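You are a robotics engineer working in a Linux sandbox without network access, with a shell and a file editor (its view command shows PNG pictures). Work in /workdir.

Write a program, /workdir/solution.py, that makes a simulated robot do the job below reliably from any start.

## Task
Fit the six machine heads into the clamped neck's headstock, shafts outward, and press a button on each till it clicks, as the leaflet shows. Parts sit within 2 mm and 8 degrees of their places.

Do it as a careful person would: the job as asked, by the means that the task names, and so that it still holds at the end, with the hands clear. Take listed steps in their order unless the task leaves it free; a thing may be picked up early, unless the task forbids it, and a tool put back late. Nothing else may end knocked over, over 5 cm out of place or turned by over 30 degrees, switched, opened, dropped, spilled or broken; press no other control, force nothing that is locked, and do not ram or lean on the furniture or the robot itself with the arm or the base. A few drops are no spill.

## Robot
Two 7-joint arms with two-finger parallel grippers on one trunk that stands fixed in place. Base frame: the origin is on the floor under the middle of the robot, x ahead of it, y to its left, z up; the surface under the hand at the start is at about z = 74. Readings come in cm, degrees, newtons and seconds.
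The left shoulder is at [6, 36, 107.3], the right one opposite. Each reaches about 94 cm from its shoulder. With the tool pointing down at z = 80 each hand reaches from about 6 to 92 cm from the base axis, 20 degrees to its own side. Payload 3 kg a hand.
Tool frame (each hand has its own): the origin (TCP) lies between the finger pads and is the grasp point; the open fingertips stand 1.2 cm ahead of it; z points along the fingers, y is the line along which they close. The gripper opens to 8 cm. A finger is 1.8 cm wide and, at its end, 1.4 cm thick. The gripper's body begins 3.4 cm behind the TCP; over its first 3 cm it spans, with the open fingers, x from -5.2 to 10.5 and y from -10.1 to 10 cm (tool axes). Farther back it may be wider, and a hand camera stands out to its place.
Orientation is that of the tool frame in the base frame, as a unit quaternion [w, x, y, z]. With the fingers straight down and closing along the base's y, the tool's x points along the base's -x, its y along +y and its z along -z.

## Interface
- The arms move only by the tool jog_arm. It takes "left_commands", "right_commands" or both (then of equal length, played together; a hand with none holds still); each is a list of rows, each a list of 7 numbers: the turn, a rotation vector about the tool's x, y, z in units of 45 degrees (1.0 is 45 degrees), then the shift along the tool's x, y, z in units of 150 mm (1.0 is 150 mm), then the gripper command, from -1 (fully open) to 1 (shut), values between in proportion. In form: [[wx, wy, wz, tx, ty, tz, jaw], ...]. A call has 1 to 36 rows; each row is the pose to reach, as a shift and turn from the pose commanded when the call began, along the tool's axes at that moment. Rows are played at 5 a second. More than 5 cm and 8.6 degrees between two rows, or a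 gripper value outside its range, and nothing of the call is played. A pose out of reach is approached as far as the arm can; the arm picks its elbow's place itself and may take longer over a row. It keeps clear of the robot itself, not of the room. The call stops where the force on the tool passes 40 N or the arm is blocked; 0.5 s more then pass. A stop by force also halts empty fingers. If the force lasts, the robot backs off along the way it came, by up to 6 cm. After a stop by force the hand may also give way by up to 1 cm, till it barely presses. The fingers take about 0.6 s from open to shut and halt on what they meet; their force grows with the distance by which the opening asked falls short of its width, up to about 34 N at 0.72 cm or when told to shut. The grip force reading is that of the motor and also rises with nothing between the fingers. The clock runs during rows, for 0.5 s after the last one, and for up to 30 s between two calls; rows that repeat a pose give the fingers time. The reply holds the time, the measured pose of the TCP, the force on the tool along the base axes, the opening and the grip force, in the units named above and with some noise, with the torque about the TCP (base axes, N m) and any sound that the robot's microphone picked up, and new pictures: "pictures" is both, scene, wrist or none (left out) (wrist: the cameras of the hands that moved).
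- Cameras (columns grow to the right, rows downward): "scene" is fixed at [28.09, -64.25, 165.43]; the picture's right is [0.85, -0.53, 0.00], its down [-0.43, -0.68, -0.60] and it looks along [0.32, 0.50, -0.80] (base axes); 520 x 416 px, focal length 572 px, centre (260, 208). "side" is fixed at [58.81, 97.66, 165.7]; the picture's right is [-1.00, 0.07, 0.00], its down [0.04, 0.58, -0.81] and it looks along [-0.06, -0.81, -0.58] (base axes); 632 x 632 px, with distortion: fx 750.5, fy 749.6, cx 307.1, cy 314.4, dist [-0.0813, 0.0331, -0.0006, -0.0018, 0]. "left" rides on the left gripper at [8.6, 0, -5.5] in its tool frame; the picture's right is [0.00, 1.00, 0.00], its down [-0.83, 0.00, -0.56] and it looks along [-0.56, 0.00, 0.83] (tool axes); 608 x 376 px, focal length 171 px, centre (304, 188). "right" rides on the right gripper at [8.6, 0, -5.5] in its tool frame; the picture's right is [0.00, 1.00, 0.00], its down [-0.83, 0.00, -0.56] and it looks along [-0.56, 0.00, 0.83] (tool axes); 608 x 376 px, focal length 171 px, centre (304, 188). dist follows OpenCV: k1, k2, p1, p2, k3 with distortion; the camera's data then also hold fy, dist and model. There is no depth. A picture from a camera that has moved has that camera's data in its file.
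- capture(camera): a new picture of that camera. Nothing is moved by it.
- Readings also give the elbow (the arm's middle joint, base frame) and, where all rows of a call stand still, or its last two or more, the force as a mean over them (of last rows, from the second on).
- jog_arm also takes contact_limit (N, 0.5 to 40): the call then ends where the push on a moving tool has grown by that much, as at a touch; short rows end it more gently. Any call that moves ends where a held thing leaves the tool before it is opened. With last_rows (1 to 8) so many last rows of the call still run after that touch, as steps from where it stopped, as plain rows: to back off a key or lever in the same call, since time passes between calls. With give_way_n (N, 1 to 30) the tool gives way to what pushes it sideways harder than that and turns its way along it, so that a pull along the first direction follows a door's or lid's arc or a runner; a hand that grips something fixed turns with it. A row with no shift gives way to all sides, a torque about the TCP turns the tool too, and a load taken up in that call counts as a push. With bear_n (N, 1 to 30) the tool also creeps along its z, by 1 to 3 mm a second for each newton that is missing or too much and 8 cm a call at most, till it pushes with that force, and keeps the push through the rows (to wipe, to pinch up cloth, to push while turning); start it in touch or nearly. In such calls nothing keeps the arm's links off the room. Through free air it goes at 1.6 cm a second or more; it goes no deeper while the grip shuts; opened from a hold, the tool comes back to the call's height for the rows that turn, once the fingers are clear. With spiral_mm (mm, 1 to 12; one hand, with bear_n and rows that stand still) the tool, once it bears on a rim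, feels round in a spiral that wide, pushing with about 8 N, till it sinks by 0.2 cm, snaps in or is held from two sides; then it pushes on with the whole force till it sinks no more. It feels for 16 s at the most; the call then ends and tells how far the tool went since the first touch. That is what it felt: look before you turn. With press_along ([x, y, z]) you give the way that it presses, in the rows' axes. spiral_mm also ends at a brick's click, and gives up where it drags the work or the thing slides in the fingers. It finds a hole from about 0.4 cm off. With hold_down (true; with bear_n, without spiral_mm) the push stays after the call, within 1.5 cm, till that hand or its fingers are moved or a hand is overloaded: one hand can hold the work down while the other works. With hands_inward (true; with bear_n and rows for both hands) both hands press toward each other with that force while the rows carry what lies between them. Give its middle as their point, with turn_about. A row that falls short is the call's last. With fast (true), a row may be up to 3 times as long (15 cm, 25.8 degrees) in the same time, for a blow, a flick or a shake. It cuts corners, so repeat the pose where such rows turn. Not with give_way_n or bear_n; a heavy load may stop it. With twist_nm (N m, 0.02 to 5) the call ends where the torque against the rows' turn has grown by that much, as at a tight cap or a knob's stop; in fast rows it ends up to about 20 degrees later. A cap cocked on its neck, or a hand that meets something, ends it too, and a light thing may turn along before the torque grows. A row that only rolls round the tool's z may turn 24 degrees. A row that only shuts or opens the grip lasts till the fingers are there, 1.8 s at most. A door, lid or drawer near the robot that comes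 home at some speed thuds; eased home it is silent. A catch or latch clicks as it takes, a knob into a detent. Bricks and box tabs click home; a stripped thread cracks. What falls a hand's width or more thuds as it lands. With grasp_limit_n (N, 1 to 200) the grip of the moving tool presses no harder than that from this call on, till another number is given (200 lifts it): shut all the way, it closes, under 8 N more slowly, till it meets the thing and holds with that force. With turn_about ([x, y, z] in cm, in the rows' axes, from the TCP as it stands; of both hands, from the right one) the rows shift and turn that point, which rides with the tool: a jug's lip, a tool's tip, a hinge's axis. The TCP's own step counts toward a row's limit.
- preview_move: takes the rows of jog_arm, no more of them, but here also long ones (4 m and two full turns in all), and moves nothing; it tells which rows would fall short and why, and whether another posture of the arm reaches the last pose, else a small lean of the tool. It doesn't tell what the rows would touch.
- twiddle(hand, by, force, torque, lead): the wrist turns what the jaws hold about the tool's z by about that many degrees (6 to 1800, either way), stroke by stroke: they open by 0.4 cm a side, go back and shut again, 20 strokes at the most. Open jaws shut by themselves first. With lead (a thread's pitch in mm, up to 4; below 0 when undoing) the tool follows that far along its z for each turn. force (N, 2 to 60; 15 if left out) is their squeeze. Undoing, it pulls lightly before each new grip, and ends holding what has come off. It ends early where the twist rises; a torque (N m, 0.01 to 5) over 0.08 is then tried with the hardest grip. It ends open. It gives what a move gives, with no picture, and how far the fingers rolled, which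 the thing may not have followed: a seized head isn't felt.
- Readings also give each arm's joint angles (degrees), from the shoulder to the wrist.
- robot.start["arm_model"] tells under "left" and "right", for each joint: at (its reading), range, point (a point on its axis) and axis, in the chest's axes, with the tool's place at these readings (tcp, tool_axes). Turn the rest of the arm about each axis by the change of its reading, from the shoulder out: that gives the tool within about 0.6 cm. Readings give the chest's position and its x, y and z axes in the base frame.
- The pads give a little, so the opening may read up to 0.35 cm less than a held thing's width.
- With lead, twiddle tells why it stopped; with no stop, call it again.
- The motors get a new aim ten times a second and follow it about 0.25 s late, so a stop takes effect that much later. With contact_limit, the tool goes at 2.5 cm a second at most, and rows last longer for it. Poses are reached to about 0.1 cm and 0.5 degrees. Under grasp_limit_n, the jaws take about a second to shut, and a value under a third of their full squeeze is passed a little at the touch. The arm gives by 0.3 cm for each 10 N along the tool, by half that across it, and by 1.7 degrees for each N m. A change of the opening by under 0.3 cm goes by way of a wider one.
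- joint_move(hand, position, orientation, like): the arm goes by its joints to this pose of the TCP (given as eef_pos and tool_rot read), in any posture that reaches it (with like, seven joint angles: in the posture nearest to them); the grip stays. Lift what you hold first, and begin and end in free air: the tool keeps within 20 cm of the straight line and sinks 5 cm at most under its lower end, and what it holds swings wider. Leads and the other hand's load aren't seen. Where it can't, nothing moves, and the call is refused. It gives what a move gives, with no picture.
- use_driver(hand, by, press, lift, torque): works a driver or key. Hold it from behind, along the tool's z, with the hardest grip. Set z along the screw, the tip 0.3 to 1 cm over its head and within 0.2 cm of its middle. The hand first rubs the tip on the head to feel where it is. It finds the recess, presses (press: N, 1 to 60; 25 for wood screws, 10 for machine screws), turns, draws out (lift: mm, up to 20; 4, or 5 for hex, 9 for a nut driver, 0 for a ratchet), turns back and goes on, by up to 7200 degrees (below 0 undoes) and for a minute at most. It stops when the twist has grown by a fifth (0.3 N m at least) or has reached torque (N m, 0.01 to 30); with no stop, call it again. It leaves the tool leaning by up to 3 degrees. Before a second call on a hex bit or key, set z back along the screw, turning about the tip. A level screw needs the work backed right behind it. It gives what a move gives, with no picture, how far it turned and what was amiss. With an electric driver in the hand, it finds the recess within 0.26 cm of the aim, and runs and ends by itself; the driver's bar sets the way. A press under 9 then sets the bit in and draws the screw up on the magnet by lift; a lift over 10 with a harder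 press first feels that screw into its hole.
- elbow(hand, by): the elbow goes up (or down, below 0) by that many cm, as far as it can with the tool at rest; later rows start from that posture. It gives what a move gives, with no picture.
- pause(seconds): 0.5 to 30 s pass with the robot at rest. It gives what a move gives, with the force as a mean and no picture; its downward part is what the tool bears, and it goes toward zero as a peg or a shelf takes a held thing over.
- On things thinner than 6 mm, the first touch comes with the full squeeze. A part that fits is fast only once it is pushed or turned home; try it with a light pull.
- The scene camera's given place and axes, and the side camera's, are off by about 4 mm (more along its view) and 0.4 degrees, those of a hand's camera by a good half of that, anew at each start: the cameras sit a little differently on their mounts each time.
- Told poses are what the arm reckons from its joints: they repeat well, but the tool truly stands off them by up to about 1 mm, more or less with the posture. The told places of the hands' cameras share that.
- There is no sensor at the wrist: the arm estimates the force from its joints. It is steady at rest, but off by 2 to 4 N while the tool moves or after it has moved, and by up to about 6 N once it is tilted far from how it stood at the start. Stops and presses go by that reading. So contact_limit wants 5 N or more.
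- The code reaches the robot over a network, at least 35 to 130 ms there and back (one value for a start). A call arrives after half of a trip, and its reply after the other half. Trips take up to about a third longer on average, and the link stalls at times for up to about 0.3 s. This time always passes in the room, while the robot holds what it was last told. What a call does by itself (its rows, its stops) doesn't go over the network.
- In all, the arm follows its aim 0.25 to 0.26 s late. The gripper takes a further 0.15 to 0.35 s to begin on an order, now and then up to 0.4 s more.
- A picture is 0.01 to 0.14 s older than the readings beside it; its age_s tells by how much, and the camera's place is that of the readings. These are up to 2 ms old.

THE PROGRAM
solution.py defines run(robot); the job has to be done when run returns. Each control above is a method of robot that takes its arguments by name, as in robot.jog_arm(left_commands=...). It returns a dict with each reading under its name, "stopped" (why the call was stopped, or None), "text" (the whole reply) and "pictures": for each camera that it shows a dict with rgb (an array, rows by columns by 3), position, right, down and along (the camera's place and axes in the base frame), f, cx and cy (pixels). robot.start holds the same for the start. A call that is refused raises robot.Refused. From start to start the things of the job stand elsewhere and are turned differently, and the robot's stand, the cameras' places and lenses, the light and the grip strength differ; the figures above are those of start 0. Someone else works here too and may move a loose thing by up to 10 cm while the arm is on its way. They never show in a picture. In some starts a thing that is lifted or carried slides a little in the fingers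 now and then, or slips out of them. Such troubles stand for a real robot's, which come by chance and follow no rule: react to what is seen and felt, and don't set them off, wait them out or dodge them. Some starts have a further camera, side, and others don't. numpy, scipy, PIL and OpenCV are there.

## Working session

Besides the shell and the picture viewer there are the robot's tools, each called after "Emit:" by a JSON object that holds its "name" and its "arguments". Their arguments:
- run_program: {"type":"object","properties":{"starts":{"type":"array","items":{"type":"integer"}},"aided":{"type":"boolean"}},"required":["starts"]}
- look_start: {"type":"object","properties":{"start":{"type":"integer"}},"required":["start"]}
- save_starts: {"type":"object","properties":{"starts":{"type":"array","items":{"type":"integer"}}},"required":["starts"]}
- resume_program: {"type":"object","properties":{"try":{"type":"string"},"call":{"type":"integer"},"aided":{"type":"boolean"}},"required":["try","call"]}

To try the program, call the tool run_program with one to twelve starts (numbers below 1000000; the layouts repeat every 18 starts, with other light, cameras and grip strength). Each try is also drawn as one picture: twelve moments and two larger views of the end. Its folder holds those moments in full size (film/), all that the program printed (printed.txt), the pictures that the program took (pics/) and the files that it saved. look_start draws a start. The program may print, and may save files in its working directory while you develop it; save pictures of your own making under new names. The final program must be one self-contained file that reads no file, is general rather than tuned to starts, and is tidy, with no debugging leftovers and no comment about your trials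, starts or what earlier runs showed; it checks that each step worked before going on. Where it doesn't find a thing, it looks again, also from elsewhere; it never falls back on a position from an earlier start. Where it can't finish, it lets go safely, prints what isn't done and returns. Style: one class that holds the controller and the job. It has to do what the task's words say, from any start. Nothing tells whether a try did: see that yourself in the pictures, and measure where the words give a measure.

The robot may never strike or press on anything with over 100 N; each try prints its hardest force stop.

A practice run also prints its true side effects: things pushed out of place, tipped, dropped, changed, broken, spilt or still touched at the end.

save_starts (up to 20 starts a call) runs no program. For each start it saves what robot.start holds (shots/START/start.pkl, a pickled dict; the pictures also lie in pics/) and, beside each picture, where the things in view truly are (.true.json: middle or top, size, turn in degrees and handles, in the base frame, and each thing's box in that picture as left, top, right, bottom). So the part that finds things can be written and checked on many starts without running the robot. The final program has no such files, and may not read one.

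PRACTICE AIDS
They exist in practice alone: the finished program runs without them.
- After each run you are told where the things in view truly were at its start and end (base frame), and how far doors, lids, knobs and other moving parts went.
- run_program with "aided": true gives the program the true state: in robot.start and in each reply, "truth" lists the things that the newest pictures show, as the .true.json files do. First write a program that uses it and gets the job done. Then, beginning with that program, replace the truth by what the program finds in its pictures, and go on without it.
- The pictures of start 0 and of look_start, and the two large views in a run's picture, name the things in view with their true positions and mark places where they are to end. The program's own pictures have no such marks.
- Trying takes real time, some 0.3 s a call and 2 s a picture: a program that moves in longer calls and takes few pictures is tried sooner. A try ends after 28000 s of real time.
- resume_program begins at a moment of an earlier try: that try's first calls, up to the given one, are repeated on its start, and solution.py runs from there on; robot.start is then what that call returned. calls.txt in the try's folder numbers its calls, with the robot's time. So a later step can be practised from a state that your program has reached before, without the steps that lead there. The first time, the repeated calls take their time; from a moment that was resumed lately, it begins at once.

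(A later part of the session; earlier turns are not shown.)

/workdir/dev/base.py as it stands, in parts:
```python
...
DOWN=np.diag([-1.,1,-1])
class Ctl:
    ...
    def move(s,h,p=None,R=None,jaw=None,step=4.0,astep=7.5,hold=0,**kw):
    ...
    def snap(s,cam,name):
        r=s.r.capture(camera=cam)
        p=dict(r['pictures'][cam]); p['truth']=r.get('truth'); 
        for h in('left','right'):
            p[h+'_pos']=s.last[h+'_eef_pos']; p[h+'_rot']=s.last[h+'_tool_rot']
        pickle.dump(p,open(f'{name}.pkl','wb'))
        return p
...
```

View /workdir/view/a.png

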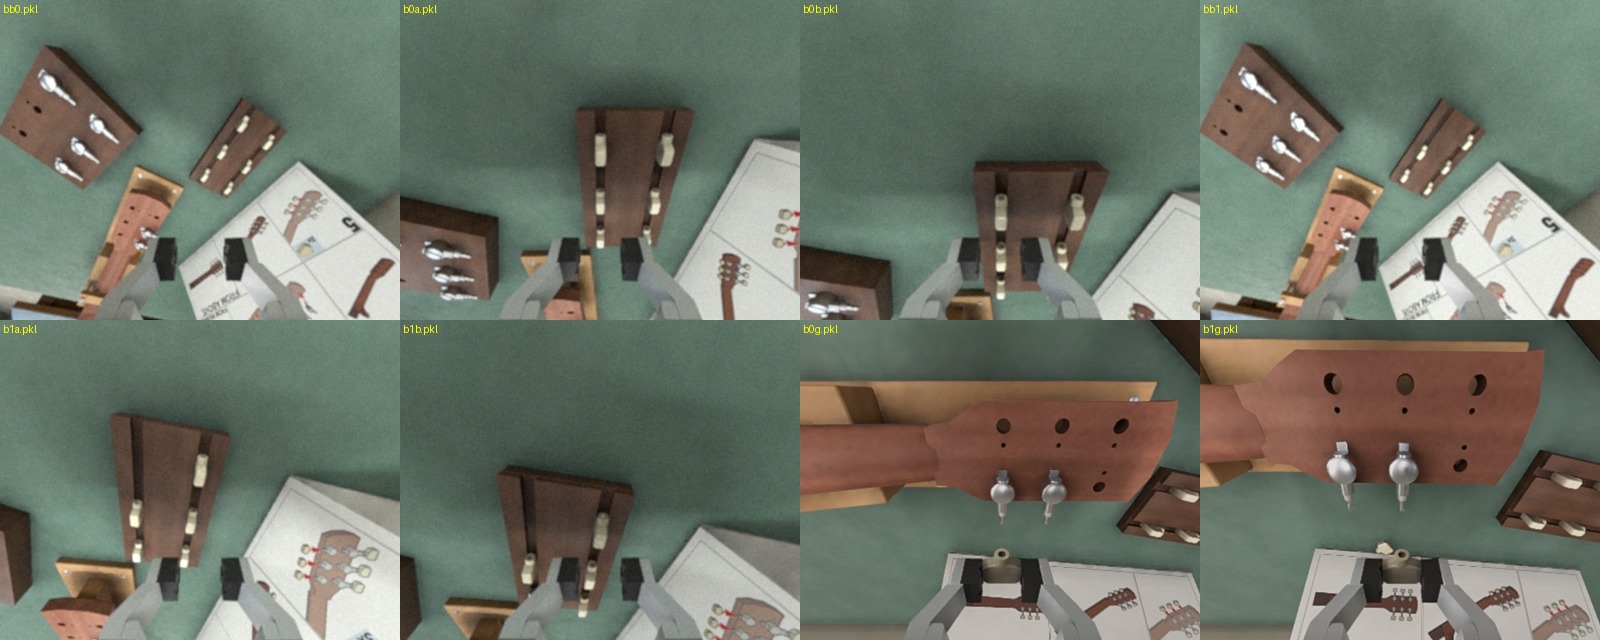

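```bash
cd /workdir
cat dev/base.py dev/v0.py > solution.py; cat >> solution.py <<'EOF'
def run(robot):
    c=Ctl(robot); c.jaw['left']=1; L='left'
    H=np.array([60.815+2.3,-6.992,80.22]);T=H+[3.4,0,0.78]
    def tr(tag):
        print('  T',tag,[(x['centre'],x['yaw'],x['tilt'],x['foot_top_z']) for x in c.last['truth'] if np.linalg.norm(np.array(x['centre'])-T)<12])
    c.move(L,T+[1.38+0.4,0,0.87],DOWN,hold=2,step=0.2)
    c.move(L,T+[1.38-1.2,0,0.87],DOWN,hold=2,step=0.1); tr('on')
    c.move(L,T+[1.38-1.05,0,0.87],DOWN,hold=2,step=0.1)
    c.move(L,jaw=0.6,hold=3); tr('open')
    B=T+[0.4,0,0]
    c.move(L,B+[0,0,3.2],hold=1,step=1)
    c.move(L,B+[0,-2.3,3.2],jaw=1,hold=3)
    c.move(L,B+[0,-2.3,1.3+0.75],step=0.5,hold=2); tr('ready')
    for y,h in [(-1.7,0.75),(-1.4,0.75),(-1.1,0.7),(-0.8,0.6),(-0.4,0.5),(0,0.45),(0.3,0.42)]:
        c.move(L,B+[0,y,1.3+h],step=0.15,hold=1); tr((y,h))
    c.move(L,B+[0,0,5],hold=2); tr('end'); c.snap(L,'e')
EOF
```

```text
(no output)
```

Emit:
{"name": "resume_program", "arguments": {"try": "007_start0", "call": 63, "aided": true}}

```text
start 0: the program ran to its end; ended at 107 s after 16 calls; force stops 0; side effects: none; picture: runs/011_start0/film.png
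truly, at the start (base frame, cm): machine head middle [49.3, 24.9, 76.6], turned -106.0 degrees; machine head middle [47.9, 19.9, 76.6], turned -106.0 degrees; machine head middle [46.5, 14.9, 76.6], turned -106.0 degrees; machine head middle [55.8, 23.1, 76.6], turned -106.0 degrees; machine head middle [54.4, 18.1, 76.6], turned -106.0 degrees; machine head middle [53.0, 13.1, 76.6], turned -106.0 degrees; tuning button middle [78.5, 18.0, 76.3], turned -88.0 degrees; tuning button middle [78.7, 12.8, 76.3], turned -88.0 degrees; tuning button middle [78.9, 7.6, 76.3], turned -88.0 degrees; tuning button middle [83.7, 18.2, 76.3], turned -88.0 degrees; tuning button middle [83.9, 13.0, 76.3], turned -88.0 degrees; tuning button middle [84.1, 7.8, 76.3], turned -88.0 degrees; leaflet middle [80.5, -23.8, 87.3], turned -91.0 degrees; drilled walnut block middle [51.2, 19.0, 75.6], turned -106.0 degrees
truly, at the end (base frame, cm): machine head middle [49.3, 24.9, 76.6], turned -106.0 degrees; machine head middle [63.9, -7.1, 79.6], turned -93.0 degrees; machine head middle [46.5, 14.9, 76.6], turned -106.0 degrees; machine head middle [55.8, 23.1, 76.6], turned -106.0 degrees; machine head middle [54.4, 18.1, 76.6], turned -106.0 degrees; machine head middle [53.0, 13.1, 76.6], turned -106.0 degrees; tuning button middle [78.2, 18.0, 76.3], turned -87.0 degrees; tuning button middle [66.8, -7.2, 80.9], turned -91.0 degrees; tuning button middle [78.7, 7.6, 76.3], turned -87.0 degrees; tuning button middle [83.4, 18.2, 76.3], turned -89.0 degrees; tuning button middle [83.6, 13.0, 76.3], turned -81.0 degrees; tuning button middle [83.8, 7.8, 76.3], turned -80.0 degrees; leaflet middle [80.5, -23.8, 87.3], turned -91.0 degrees; grooved walnut block middle [81.0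, 12.9, 74.9], turned -88.0 degrees; drilled walnut block middle [51.2, 19.0, 75.6], turned -106.0 degrees
09] dR [0.  0.1 0.2] F [4.31, -1.43, -1.52] op 0.76  ['heard: snap']
  T on [([63.9, -7.0, 79.7], -90.0, 89, [77.7, 81.8]), ([66.4, -7.0, 81.1], 146.0, 90, [80.0, 82.2])]
l [66.84 -6.99 81.87] err [0.03 0.05 0.06] dR [0.  0.2 0.2] F [2.07, -0.93, -0.96] op 0.76  
l [66.84 -6.99 81.87] err [0.02 0.04 0.05] dR [0.  0.2 0.2] F [0.9, -0.54, -0.37] op 1.56  
  T open [([63.9, -7.0, 79.6], -90.0, 90, [77.6, 81.6]), ([66.4, -7.0, 80.9], -120.0, 90, [79.8, 82.1])]
l [66.92 -6.99 84.2 ] err [0.02 0.02 0.08] dR [0.  0.2 0.2] F [1.3, -0.4, -0.5] op 1.56  
l [66.92 -9.29 84.2 ] err [-0.06  0.02  0.03] dR [-0.2  0.1  0.1] F [-0.08, -0.93, -0.78] op 0.0  
l [66.92 -9.29 83.05] err [-0.07  0.04  0.05] dR [-0.2  0.1  0.1] F [-0.02, -0.07, 0.56] op 0.0  
  T ready [([63.9, -7.0, 79.6], -90.0, 90, [77.6, 81.6]), ([66.4, -7.0, 80.9], -120.0, 90, [79.8, 82.1])]
l [66.92 -8.69 83.05] err [-0.04 -0.02  0.07] dR [-0.1  0.1  0.1] F [0.6, 0.7, 0.6] op 0.0  
  T (-1.7, 0.75) [([63.9, -7.0, 79.6], -90.0, 90, [77.6, 81.6]), ([66.4, -7.0, 80.9], -120.0, 90, [79.8, 82.1])]
l [66.92 -8.39 83.05] err [-0.03  0.03  0.06] dR [-0.1  0.1  0.1] F [0.1, -0.1, 1.0] op 0.0  
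  T (-1.4, 0.75) [([63.9, -6.9, 79.6], -85.0, 90, [77.6, 81.6]), ([66.4, -6.7, 81.0], -90.0, 90, [79.9, 82.1])]
l [66.92 -8.09 83.  ] err [-0.01 -0.06  0.11] dR [-0.1  0.1  0.1] F [0.4, -2.8, 2.2] op 0.0  
  T (-1.1, 0.7) [([63.9, -6.9, 79.6], -84.0, 91, [77.6, 81.7]), ([66.4, -6.5, 80.9], -97.0, 91, [79.8, 82.1])]
l [66.92 -7.79 82.9 ] err [-0.03 -0.13  0.2 ] dR [0.  0.1 0.1] F [0.5, -3.9, 3.2] op 0.0  
  T (-0.8, 0.6) [([63.9, -6.9, 79.6], -83.0, 92, [77.5, 81.8]), ([66.4, -6.4, 80.9], -98.0, 92, [79.8, 82.1])]
l [66.92 -7.39 82.8 ] err [0.   0.05 0.08] dR [-0.1  0.1  0.1] F [-0.1, -0.7, 0.8] op 0.0  ['heard: pop']
  T (-0.4, 0.5) [([63.9, -7.1, 79.6], -93.0, 90, [77.6, 81.6]), ([66.8, -7.2, 80.8], -91.0, 97, [80.1, 81.6])]
l [66.92 -6.99 82.75] err [-0.04  0.    0.08] dR [-0.1  0.1  0.1] F [0.2, -1.0, -0.3] op 0.0  
  T (0, 0.45) [([63.9, -7.1, 79.6], -93.0, 90, [77.6, 81.6]), ([66.8, -7.2, 80.9], -91.0, 97, [80.1, 81.6])]
l [66.92 -6.69 82.72] err [ 0.   -0.01  0.09] dR [-0.2  0.1  0.1] F [-0.3, -0.1, -0.6] op 0.0  
  T (0.3, 0.42) [([63.9, -7.1, 79.6], -93.0, 90, [77.6, 81.6]), ([66.8, -7.2, 80.9], -91.0, 97, [80.1, 81.6])]
l [66.92 -6.99 86.  ] err [ 0.   -0.03  0.12] dR [-0.2  0.1  0.1] F [0.45, -0.5, 1.14] op 0.0  
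  T end [([63.9, -7.1, 79.6], -93.0, 90, [77.6, 81.6]), ([66.8, -7.2, 80.9], -91.0, 97, [80.1, 81.6])]
```

```bash
cd /workdir; d=$(ls -d runs/* | tail -1); head -12 $d/printed.txt | cut -c1-170
```

```text
l [68.3  -6.99 81.87] err [0.03 0.01 0.06] dR [ 0.2  0.1 -0.2] F [-0.43, -0.79, 0.43] op 0.76  
l [66.7  -6.99 81.87] err [0.14 0.05 0.09] dR [0.  0.1 0.2] F [4.31, -1.43, -1.52] op 0.76  ['heard: snap']
  T on [([63.9, -7.0, 79.7], -90.0, 89, [77.7, 81.8]), ([66.4, -7.0, 81.1], 146.0, 90, [80.0, 82.2])]
l [66.84 -6.99 81.87] err [0.03 0.05 0.06] dR [0.  0.2 0.2] F [2.07, -0.93, -0.96] op 0.76  
l [66.84 -6.99 81.87] err [0.02 0.04 0.05] dR [0.  0.2 0.2] F [0.9, -0.54, -0.37] op 1.56  
  T open [([63.9, -7.0, 79.6], -90.0, 90, [77.6, 81.6]), ([66.4, -7.0, 80.9], -120.0, 90, [79.8, 82.1])]
l [66.92 -6.99 84.2 ] err [0.02 0.02 0.08] dR [0.  0.2 0.2] F [1.3, -0.4, -0.5] op 1.56  
l [66.92 -9.29 84.2 ] err [-0.06  0.02  0.03] dR [-0.2  0.1  0.1] F [-0.08, -0.93, -0.78] op 0.0  
l [66.92 -9.29 83.05] err [-0.07  0.04  0.05] dR [-0.2  0.1  0.1] F [-0.02, -0.07, 0.56] op 0.0  
  T ready [([63.9, -7.0, 79.6], -90.0, 90, [77.6, 81.6]), ([66.4, -7.0, 80.9], -120.0, 90, [79.8, 82.1])]
l [66.92 -8.69 83.05] err [-0.04 -0.02  0.07] dR [-0.1  0.1  0.1] F [0.6, 0.7, 0.6] op 0.0  
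  T (-1.7, 0.75) [([63.9, -7.0, 79.6], -90.0, 90, [77.6, 81.6]), ([66.4, -7.0, 80.9], -120.0, 90, [79.8, 82.1])]
```

```bash
cd /workdir; ls; ls dev runs view | head -150
```

```text
dev
pics
runs
shots
solution.py
start0
view
dev:
ba.py
base.py
exp1.py
geo.py
mont.py
rect.py
slips.py
v0.py

runs:
002_start0
003_start0
004_start0
005_start0
006_start0
007_start0
008_start0
009_start0
009_start1
009_start2
009_start3
010_start10
010_start11
010_start12
010_start13
010_start14
010_start15
010_start4
010_start5
010_start6
010_start7
010_start8
010_start9
011_start0

view:
a.png
b.png
c.png
scenes0.png
scenes1.png
```

```bash
cd /workdir; for f in dev/base.py dev/v0.py dev/ba.py dev/rect.py dev/mont.py dev/geo.py; do echo "#### $f"; cat $f; done
```

```text
#### dev/base.py
import numpy as np, pickle, json
from scipy.spatial.transform import Rotation as Rot, Slerp
def q2R(q): return Rot.from_quat([q[1],q[2],q[3],q[0]]).as_matrix()
def R2q(R):
    q=Rot.from_matrix(R).as_quat(); return [float(q[3]),float(q[0]),float(q[1]),float(q[2])]
def Rz(a): return Rot.from_euler('z',a,degrees=True).as_matrix()
def Ry(a): return Rot.from_euler('y',a,degrees=True).as_matrix()
def Rx(a): return Rot.from_euler('x',a,degrees=True).as_matrix()
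DOWN=np.diag([-1.,1,-1])
class Ctl:
    def __init__(s,robot):
        s.r=robot; s.last=robot.start; s.cmd={}; s.jaw={}
        for h in('left','right'):
            s.cmd[h]=s.pose(h); s.jaw[h]=1-s.last[h+'_opening']/4
        s.n=0; s.log=[]
    def pose(s,h): return np.array(s.last[h+'_eef_pos'],float),q2R(s.last[h+'_tool_rot'])
    def rows(s,h,p,R,jaw,step=4.0,astep=7.5,hold=0):
        p0,R0=s.cmd[h]
        d=R0.T@(np.array(p)-p0); w=Rot.from_matrix(R0.T@R).as_rotvec(degrees=True)
        n=max(1,int(np.ceil(max(np.linalg.norm(d)/step,np.linalg.norm(w)/astep))))
        rows=[[*(w*k/n/45),*(d*k/n/15),jaw] for k in range(1,n+1)]
        rows+= [rows[-1]]*hold
        return [[float(x) for x in r] for r in rows]
    def move(s,h,p=None,R=None,jaw=None,step=4.0,astep=7.5,hold=0,**kw):
        if p is None:p=s.cmd[h][0]
        if R is None:R=s.cmd[h][1]
        if jaw is None: jaw=s.jaw[h]
        s.jaw[h]=jaw
        rows=s.rows(h,p,R,jaw,step,astep,hold)
        s.last=s.r.jog_arm(**{h+'_commands':rows},**kw)
        s.cmd[h]=(np.array(p,float),R)
        if s.last['stopped']:
            s.cmd[h]=s.pose(h)
        pp,RR=s.pose(h)
        extra=[l for l in s.last['text'].split('\n') if not l.startswith(('left_','right_','chest','t:','left joints','right joints'))]
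        print(h[0],np.round(p,2),'err',(pp-p).round(2),'dR',Rot.from_matrix(R.T@RR).as_rotvec(degrees=True).round(1),'F',s.last.get(h+'_mean force',s.last[h+'_force']),'op',s.last[h+'_opening'],s.last['stopped'] or '',extra or '')
        if 'bear_n' in kw or np.linalg.norm(pp-p)>0.7: s.cmd[h]=s.pose(h)
        return s.last
    def snap(s,cam,name):
        r=s.r.capture(camera=cam)
        p=dict(r['pictures'][cam]); p['truth']=r.get('truth'); 
        for h in('left','right'):
            p[h+'_pos']=s.last[h+'_eef_pos']; p[h+'_rot']=s.last[h+'_tool_rot']
        pickle.dump(p,open(f'{name}.pkl','wb'))
        return p
    def look(s,h,target,dist,R):
        along=R@np.array([-0.5635,0,0.8261]); cam=np.array(target)-dist*along
        return s.move(h,cam-R@np.array([8.6,0,-5.5]),R,hold=2)
    def tr(s,name,near,rad=6):
        t=s.r.capture(camera='left')['truth']
        print('   truth',[(x['centre'],x['yaw'],x['tilt'],x['foot_top_z']) for x in t if name in x['name'] and np.linalg.norm(np.array(x['centre'])-near)<rad])
#### dev/v0.py
import cv2
from scipy.optimize import least_squares
def view_of(pic,p,R):
    """picture + tool pose"""
    v=dict(pic); v['img']=pic['rgb'].astype(np.float32)
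    v['R0']=np.stack([pic['right'],pic['down'],pic['along']],1); 
    u,_,w=np.linalg.svd(v['R0']); v['R0']=u@w
    v['p0']=np.array(pic['position'],float)
    return v
def campose(v,mount):
    return v['p0']+v['R0']@mount[:3], v['R0']@Rot.from_rotvec(mount[3:]).as_matrix()
def project(v,X,mount):
    p,R=campose(v,mount); c=(np.asarray(X)-p)@R
    return np.stack([v['cx']-.5+v['f']*c[...,0]/c[...,2],v['cy']-.5+v['f']*c[...,1]/c[...,2]],-1)
def sample(img,uv):
    uv=uv.astype(np.float32)
    return cv2.remap(img,uv[...,0],uv[...,1],cv2.INTER_CUBIC,borderMode=cv2.BORDER_REPLICATE)
def topview(v,mount,c,half,z,res):
    g=np.arange(-half,half,res); X=np.stack(np.broadcast_arrays(c[0]+g[:,None],c[1]+g[None,:],z),-1)
    uv=project(v,X,mount); p,R=campose(v,mount)
    ok=((X-p)@R[:,2]>1)&(uv[...,0]>0)&(uv[...,1]>0)&(uv[...,0]<v['img'].shape[1]-1)&(uv[...,1]<v['img'].shape[0]-1)
    return sample(v['img'],np.where(ok[...,None],uv,0)),ok,X
HOLES=np.array([[s*2.3,k*4.0,0] for s in(1,-1) for k in(-1,0,1)])
def find_holes(v,mount,c,half=30,z=80.2,res=0.125):
    im,ok,X=topview(v,mount,c,half,z,res)
    r=np.hypot(*np.mgrid[-8:9,-8:9])*res
    k=lambda m:(m/m.sum()).astype(np.float32)
    inner=cv2.filter2D(im,-1,k(r<0.35)); ring=cv2.filter2D(im,-1,k((r>0.7)&(r<0.95)))
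    red=np.clip((ring[...,0]/(ring[...,1]+1)-1.1)/0.15,0,1)
    dark=np.clip(1-inner[...,0]/(ring[...,0]+1),0,0.5)*red*ok
    dark=cv2.dilate(dark.astype(np.float32),np.ones((3,3)))
    best=(0,)
    for a in np.arange(-90,90,2.):
        tot=0
        for h in HOLES@Rz(a).T/res:
            tot=tot+np.sqrt(np.roll(dark,(-int(round(h[0])),-int(round(h[1]))),(0,1)))
        tot=cv2.GaussianBlur(tot,(0,0),0.8)
        i=np.unravel_index(tot.argmax(),tot.shape)
        if tot[i]>best[0]: best=(tot[i]/1,X[i],a)
    return best
def hole_edges(v,mount,centre,R,rad,reach):
    """edge points (pixels) of a hole's rim"""
    t=np.linspace(0,2*np.pi,40,endpoint=False)
    circ=np.stack([np.cos(t),np.sin(t),0*t],1)@R.T
    uv=project(v,centre+rad*circ,mount)
    tang=np.roll(uv,-1,0)-np.roll(uv,1,0); n=np.stack([tang[:,1],-tang[:,0]],1); n/=np.linalg.norm(n,axis=1)[:,None]
    n*=np.sign(((uv-uv.mean(0))*n).sum(1))[:,None]
    s=np.arange(-reach,reach+.01,.25)
    prof=sample(v['img'],uv[:,None]+n[:,None]*s[None,:,None])[...,0]
    g=prof[:,2:]-prof[:,:-2]
    i=np.clip(g.argmax(1),1,g.shape[1]-2); r=np.arange(len(t))
    a,b,c=g[r,i-1],g[r,i],g[r,i+1]
    off=s[i+1]+.25*np.clip(.5*(a-c)/np.minimum(a-2*b+c,-1e-6),-1,1)
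    return uv+n*off[:,None],n,circ,b
#### dev/ba.py
import sys,glob
exec(open('/workdir/dev/base.py').read()); exec(open('/workdir/dev/v0.py').read())
np.set_printoptions(precision=3,suppress=True,linewidth=150)
def ba(vs,ctr,a,free_f=False,verbose=True,useM=True):
    x=np.array([*ctr,0,0,np.radians(a),0,0,0,0,0,0, 2.3,4.0,0.5,1.0])
    def holes(x):
        R=Rot.from_rotvec(x[3:6]).as_matrix()
        return [x[:3]+R@np.array([s*x[12],k*x[13],0]) for s in(1,-1) for k in(-1,0,1)],R
    for it,reach in enumerate([6,4,3,2,2]):
        obs=[]
        H,R=holes(x)
        for vi,v in enumerate(vs):
            v['f']=170.8*x[15]
            for hi,h in enumerate(H):
                c=project(v,h,x[6:12])
                if not(15<c[0]<593 and 15<c[1]<300) or (c[1]>225 and abs(c[0]-304)>50): continue
                if it==0:
                    g=cv2.GaussianBlur(v['img'][...,0],(0,0),3); u0,v0=int(c[0]),int(c[1]); w=g[v0-9:v0+10,u0-9:u0+10]
                    j=np.unravel_index(w.argmin(),w.shape); obs.append((vi,hi,np.array([[u0-9+j[1],v0-9+j[0]]]*2,float),np.eye(2),np.zeros((2,3)))); continue
                uv,n,circ,g=hole_edges(v,x[6:12],h,R,x[14],reach)
                k=g>5
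                obs.append((vi,hi,uv[k],n[k],circ[k]))
        def res(x,split=False):
            H,R=holes(x); out=[]
            for vi,hi,uv,n,circ in obs:
                vs[vi]['f']=170.8*x[15]
                out.append(((project(vs[vi],H[hi]+x[14]*circ,x[6:12])-uv)*n).sum(1))
            if split: return out
            return np.concatenate(out+[[(x[15]-1)*(1 if free_f and it>0 else 1e4)],x[6:9]*0.3,x[9:12]*20,[(x[14]-.5)*.1]])
        s=least_squares(res,x,loss='soft_l1',f_scale=0.3,x_scale='jac'); x=s.x
    if verbose:
        print('centre',x[:3],'rot',np.degrees(x[3:6]),'mount',x[6:9],np.degrees(x[9:12]),'geom',x[12:],'mad',np.median(abs(s.fun)))
    return x,obs,res(x,True)
if __name__=='__main__':
    vs=[view_of(pickle.load(open(f,'rb')),0,0) for f in sorted(glob.glob(sys.argv[1]+'/c*.pkl'))]
    for ff in(False,True):
        x,obs,r=ba(vs,[61.1,-7.1,80.2],0,ff)
        if not ff:
          for vi in range(len(vs)):
            n=np.concatenate([o[3] for o in obs if o[0]==vi]); e=np.concatenate([rr for o,rr in zip(obs,r) if o[0]==vi]); k=abs(e)<1
            d=np.linalg.lstsq(n[k],e[k],rcond=None)[0]; print(vi,len(e),d,np.median(abs(e-n@d)).round(3))
    ba([vs[i] for i in(0,1,5,8)],[61.1,-7.1,80.2],0)
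    ba([vs[i] for i in(0,2,3,5,8)],[61.1,-7.1,80.2],0)
#### dev/rect.py
exec(open('/workdir/dev/base.py').read()); exec(open('/workdir/dev/v0.py').read())
np.set_printoptions(precision=3,suppress=True,linewidth=150)
from PIL import Image,ImageDraw
M0=np.array([0.026,0.019,-0.141,*np.radians([0.198,0.104,0.195])])
def V(f): return view_of(pickle.load(open(f,'rb')),0,0)
def rect(v,M,o,ex,ey,xr,yr,s=100):
    gx=np.arange(xr[0],xr[1],1/s); gy=np.arange(yr[1],yr[0],-1/s)
    X=np.array(o)+gx[None,:,None]*np.array(ex)+gy[:,None,None]*np.array(ey)
    im=Image.fromarray(np.clip(sample(v['img'],project(v,X,M)),0,255).astype(np.uint8)); d=ImageDraw.Draw(im)
    for x in np.arange(np.ceil(xr[0]*2)/2,xr[1],.5):
        for y in np.arange(np.ceil(yr[0]*2)/2,yr[1],.5):
            u,w=(x-xr[0])*s,(yr[1]-y)*s; r=3 if x==0 or y==0 else 1; d.ellipse([u-r,w-r,u+r,w+r],fill=(0,255,255))
        d.text(((x-xr[0])*s,0),f'{x:g}',fill=(255,255,0))
    for y in np.arange(np.ceil(yr[0]*2)/2,yr[1],.5): d.text((0,(yr[1]-y)*s),f'{y:g}',fill=(255,255,0))
    return im
def grid(ims,out,cols):
    w=max(i.width for i in ims);h=max(i.height for i in ims)
    W=Image.new('RGB',(w*cols,h*((len(ims)+cols-1)//cols)))
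    for k,i in enumerate(ims): W.paste(i,((k%cols)*w,(k//cols)*h))
    W.save(out)
#### dev/mont.py
import sys,pickle
from PIL import Image, ImageDraw
def load(f):
    if f.endswith('.pkl'): return Image.fromarray(pickle.load(open(f,'rb'))['rgb'])
    return Image.open(f).convert('RGB')
def mont(files,out,cols=2,scale=1.0,crop=None):
    ims=[load(f) for f in files]
    if crop: ims=[i.crop(crop) for i in ims]
    ims=[i.resize((int(i.width*scale),int(i.height*scale)),Image.LANCZOS) for i in ims]
    w=max(i.width for i in ims);h=max(i.height for i in ims)
    W=Image.new('RGB',(w*cols,h*((len(ims)+cols-1)//cols)))
    for k,i in enumerate(ims):
        ImageDraw.Draw(i).text((3,3),files[k].split('/')[-1],fill=(255,255,0))
        W.paste(i,((k%cols)*w,(k//cols)*h))
    W.save(out)
if __name__=='__main__':
    out,cols,scale,crop=sys.argv[1],int(sys.argv[2]),float(sys.argv[3]),sys.argv[4]
    mont(sys.argv[5:],out,cols,scale,None if crop=='-' else tuple(map(int,crop.split(','))))
#### dev/geo.py
import numpy as np,pickle
def load(f): return pickle.load(open(f,'rb'))
def ray(p,u,v):
    d=p['along']+p['right']*(u-p['cx'])/p['f']+p['down']*(v-p['cy'])/p['f']; return d/np.linalg.norm(d)
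def onz(p,u,v,z):
    d=ray(p,u,v); return p['position']+d*(z-p['position'][2])/d[2]
def proj(p,X):
    d=np.asarray(X)-p['position']; z=d@p['along']
    return np.stack([p['cx']+p['f']*(d@p['right'])/z,p['cy']+p['f']*(d@p['down'])/z],-1)
def tri(obs):
    A=np.zeros((3,3));b=np.zeros(3)
    for p,u,v in obs:
        d=ray(p,u,v);M=np.eye(3)-np.outer(d,d);A+=M;b+=M@p['position']
    return np.linalg.solve(A,b)
```

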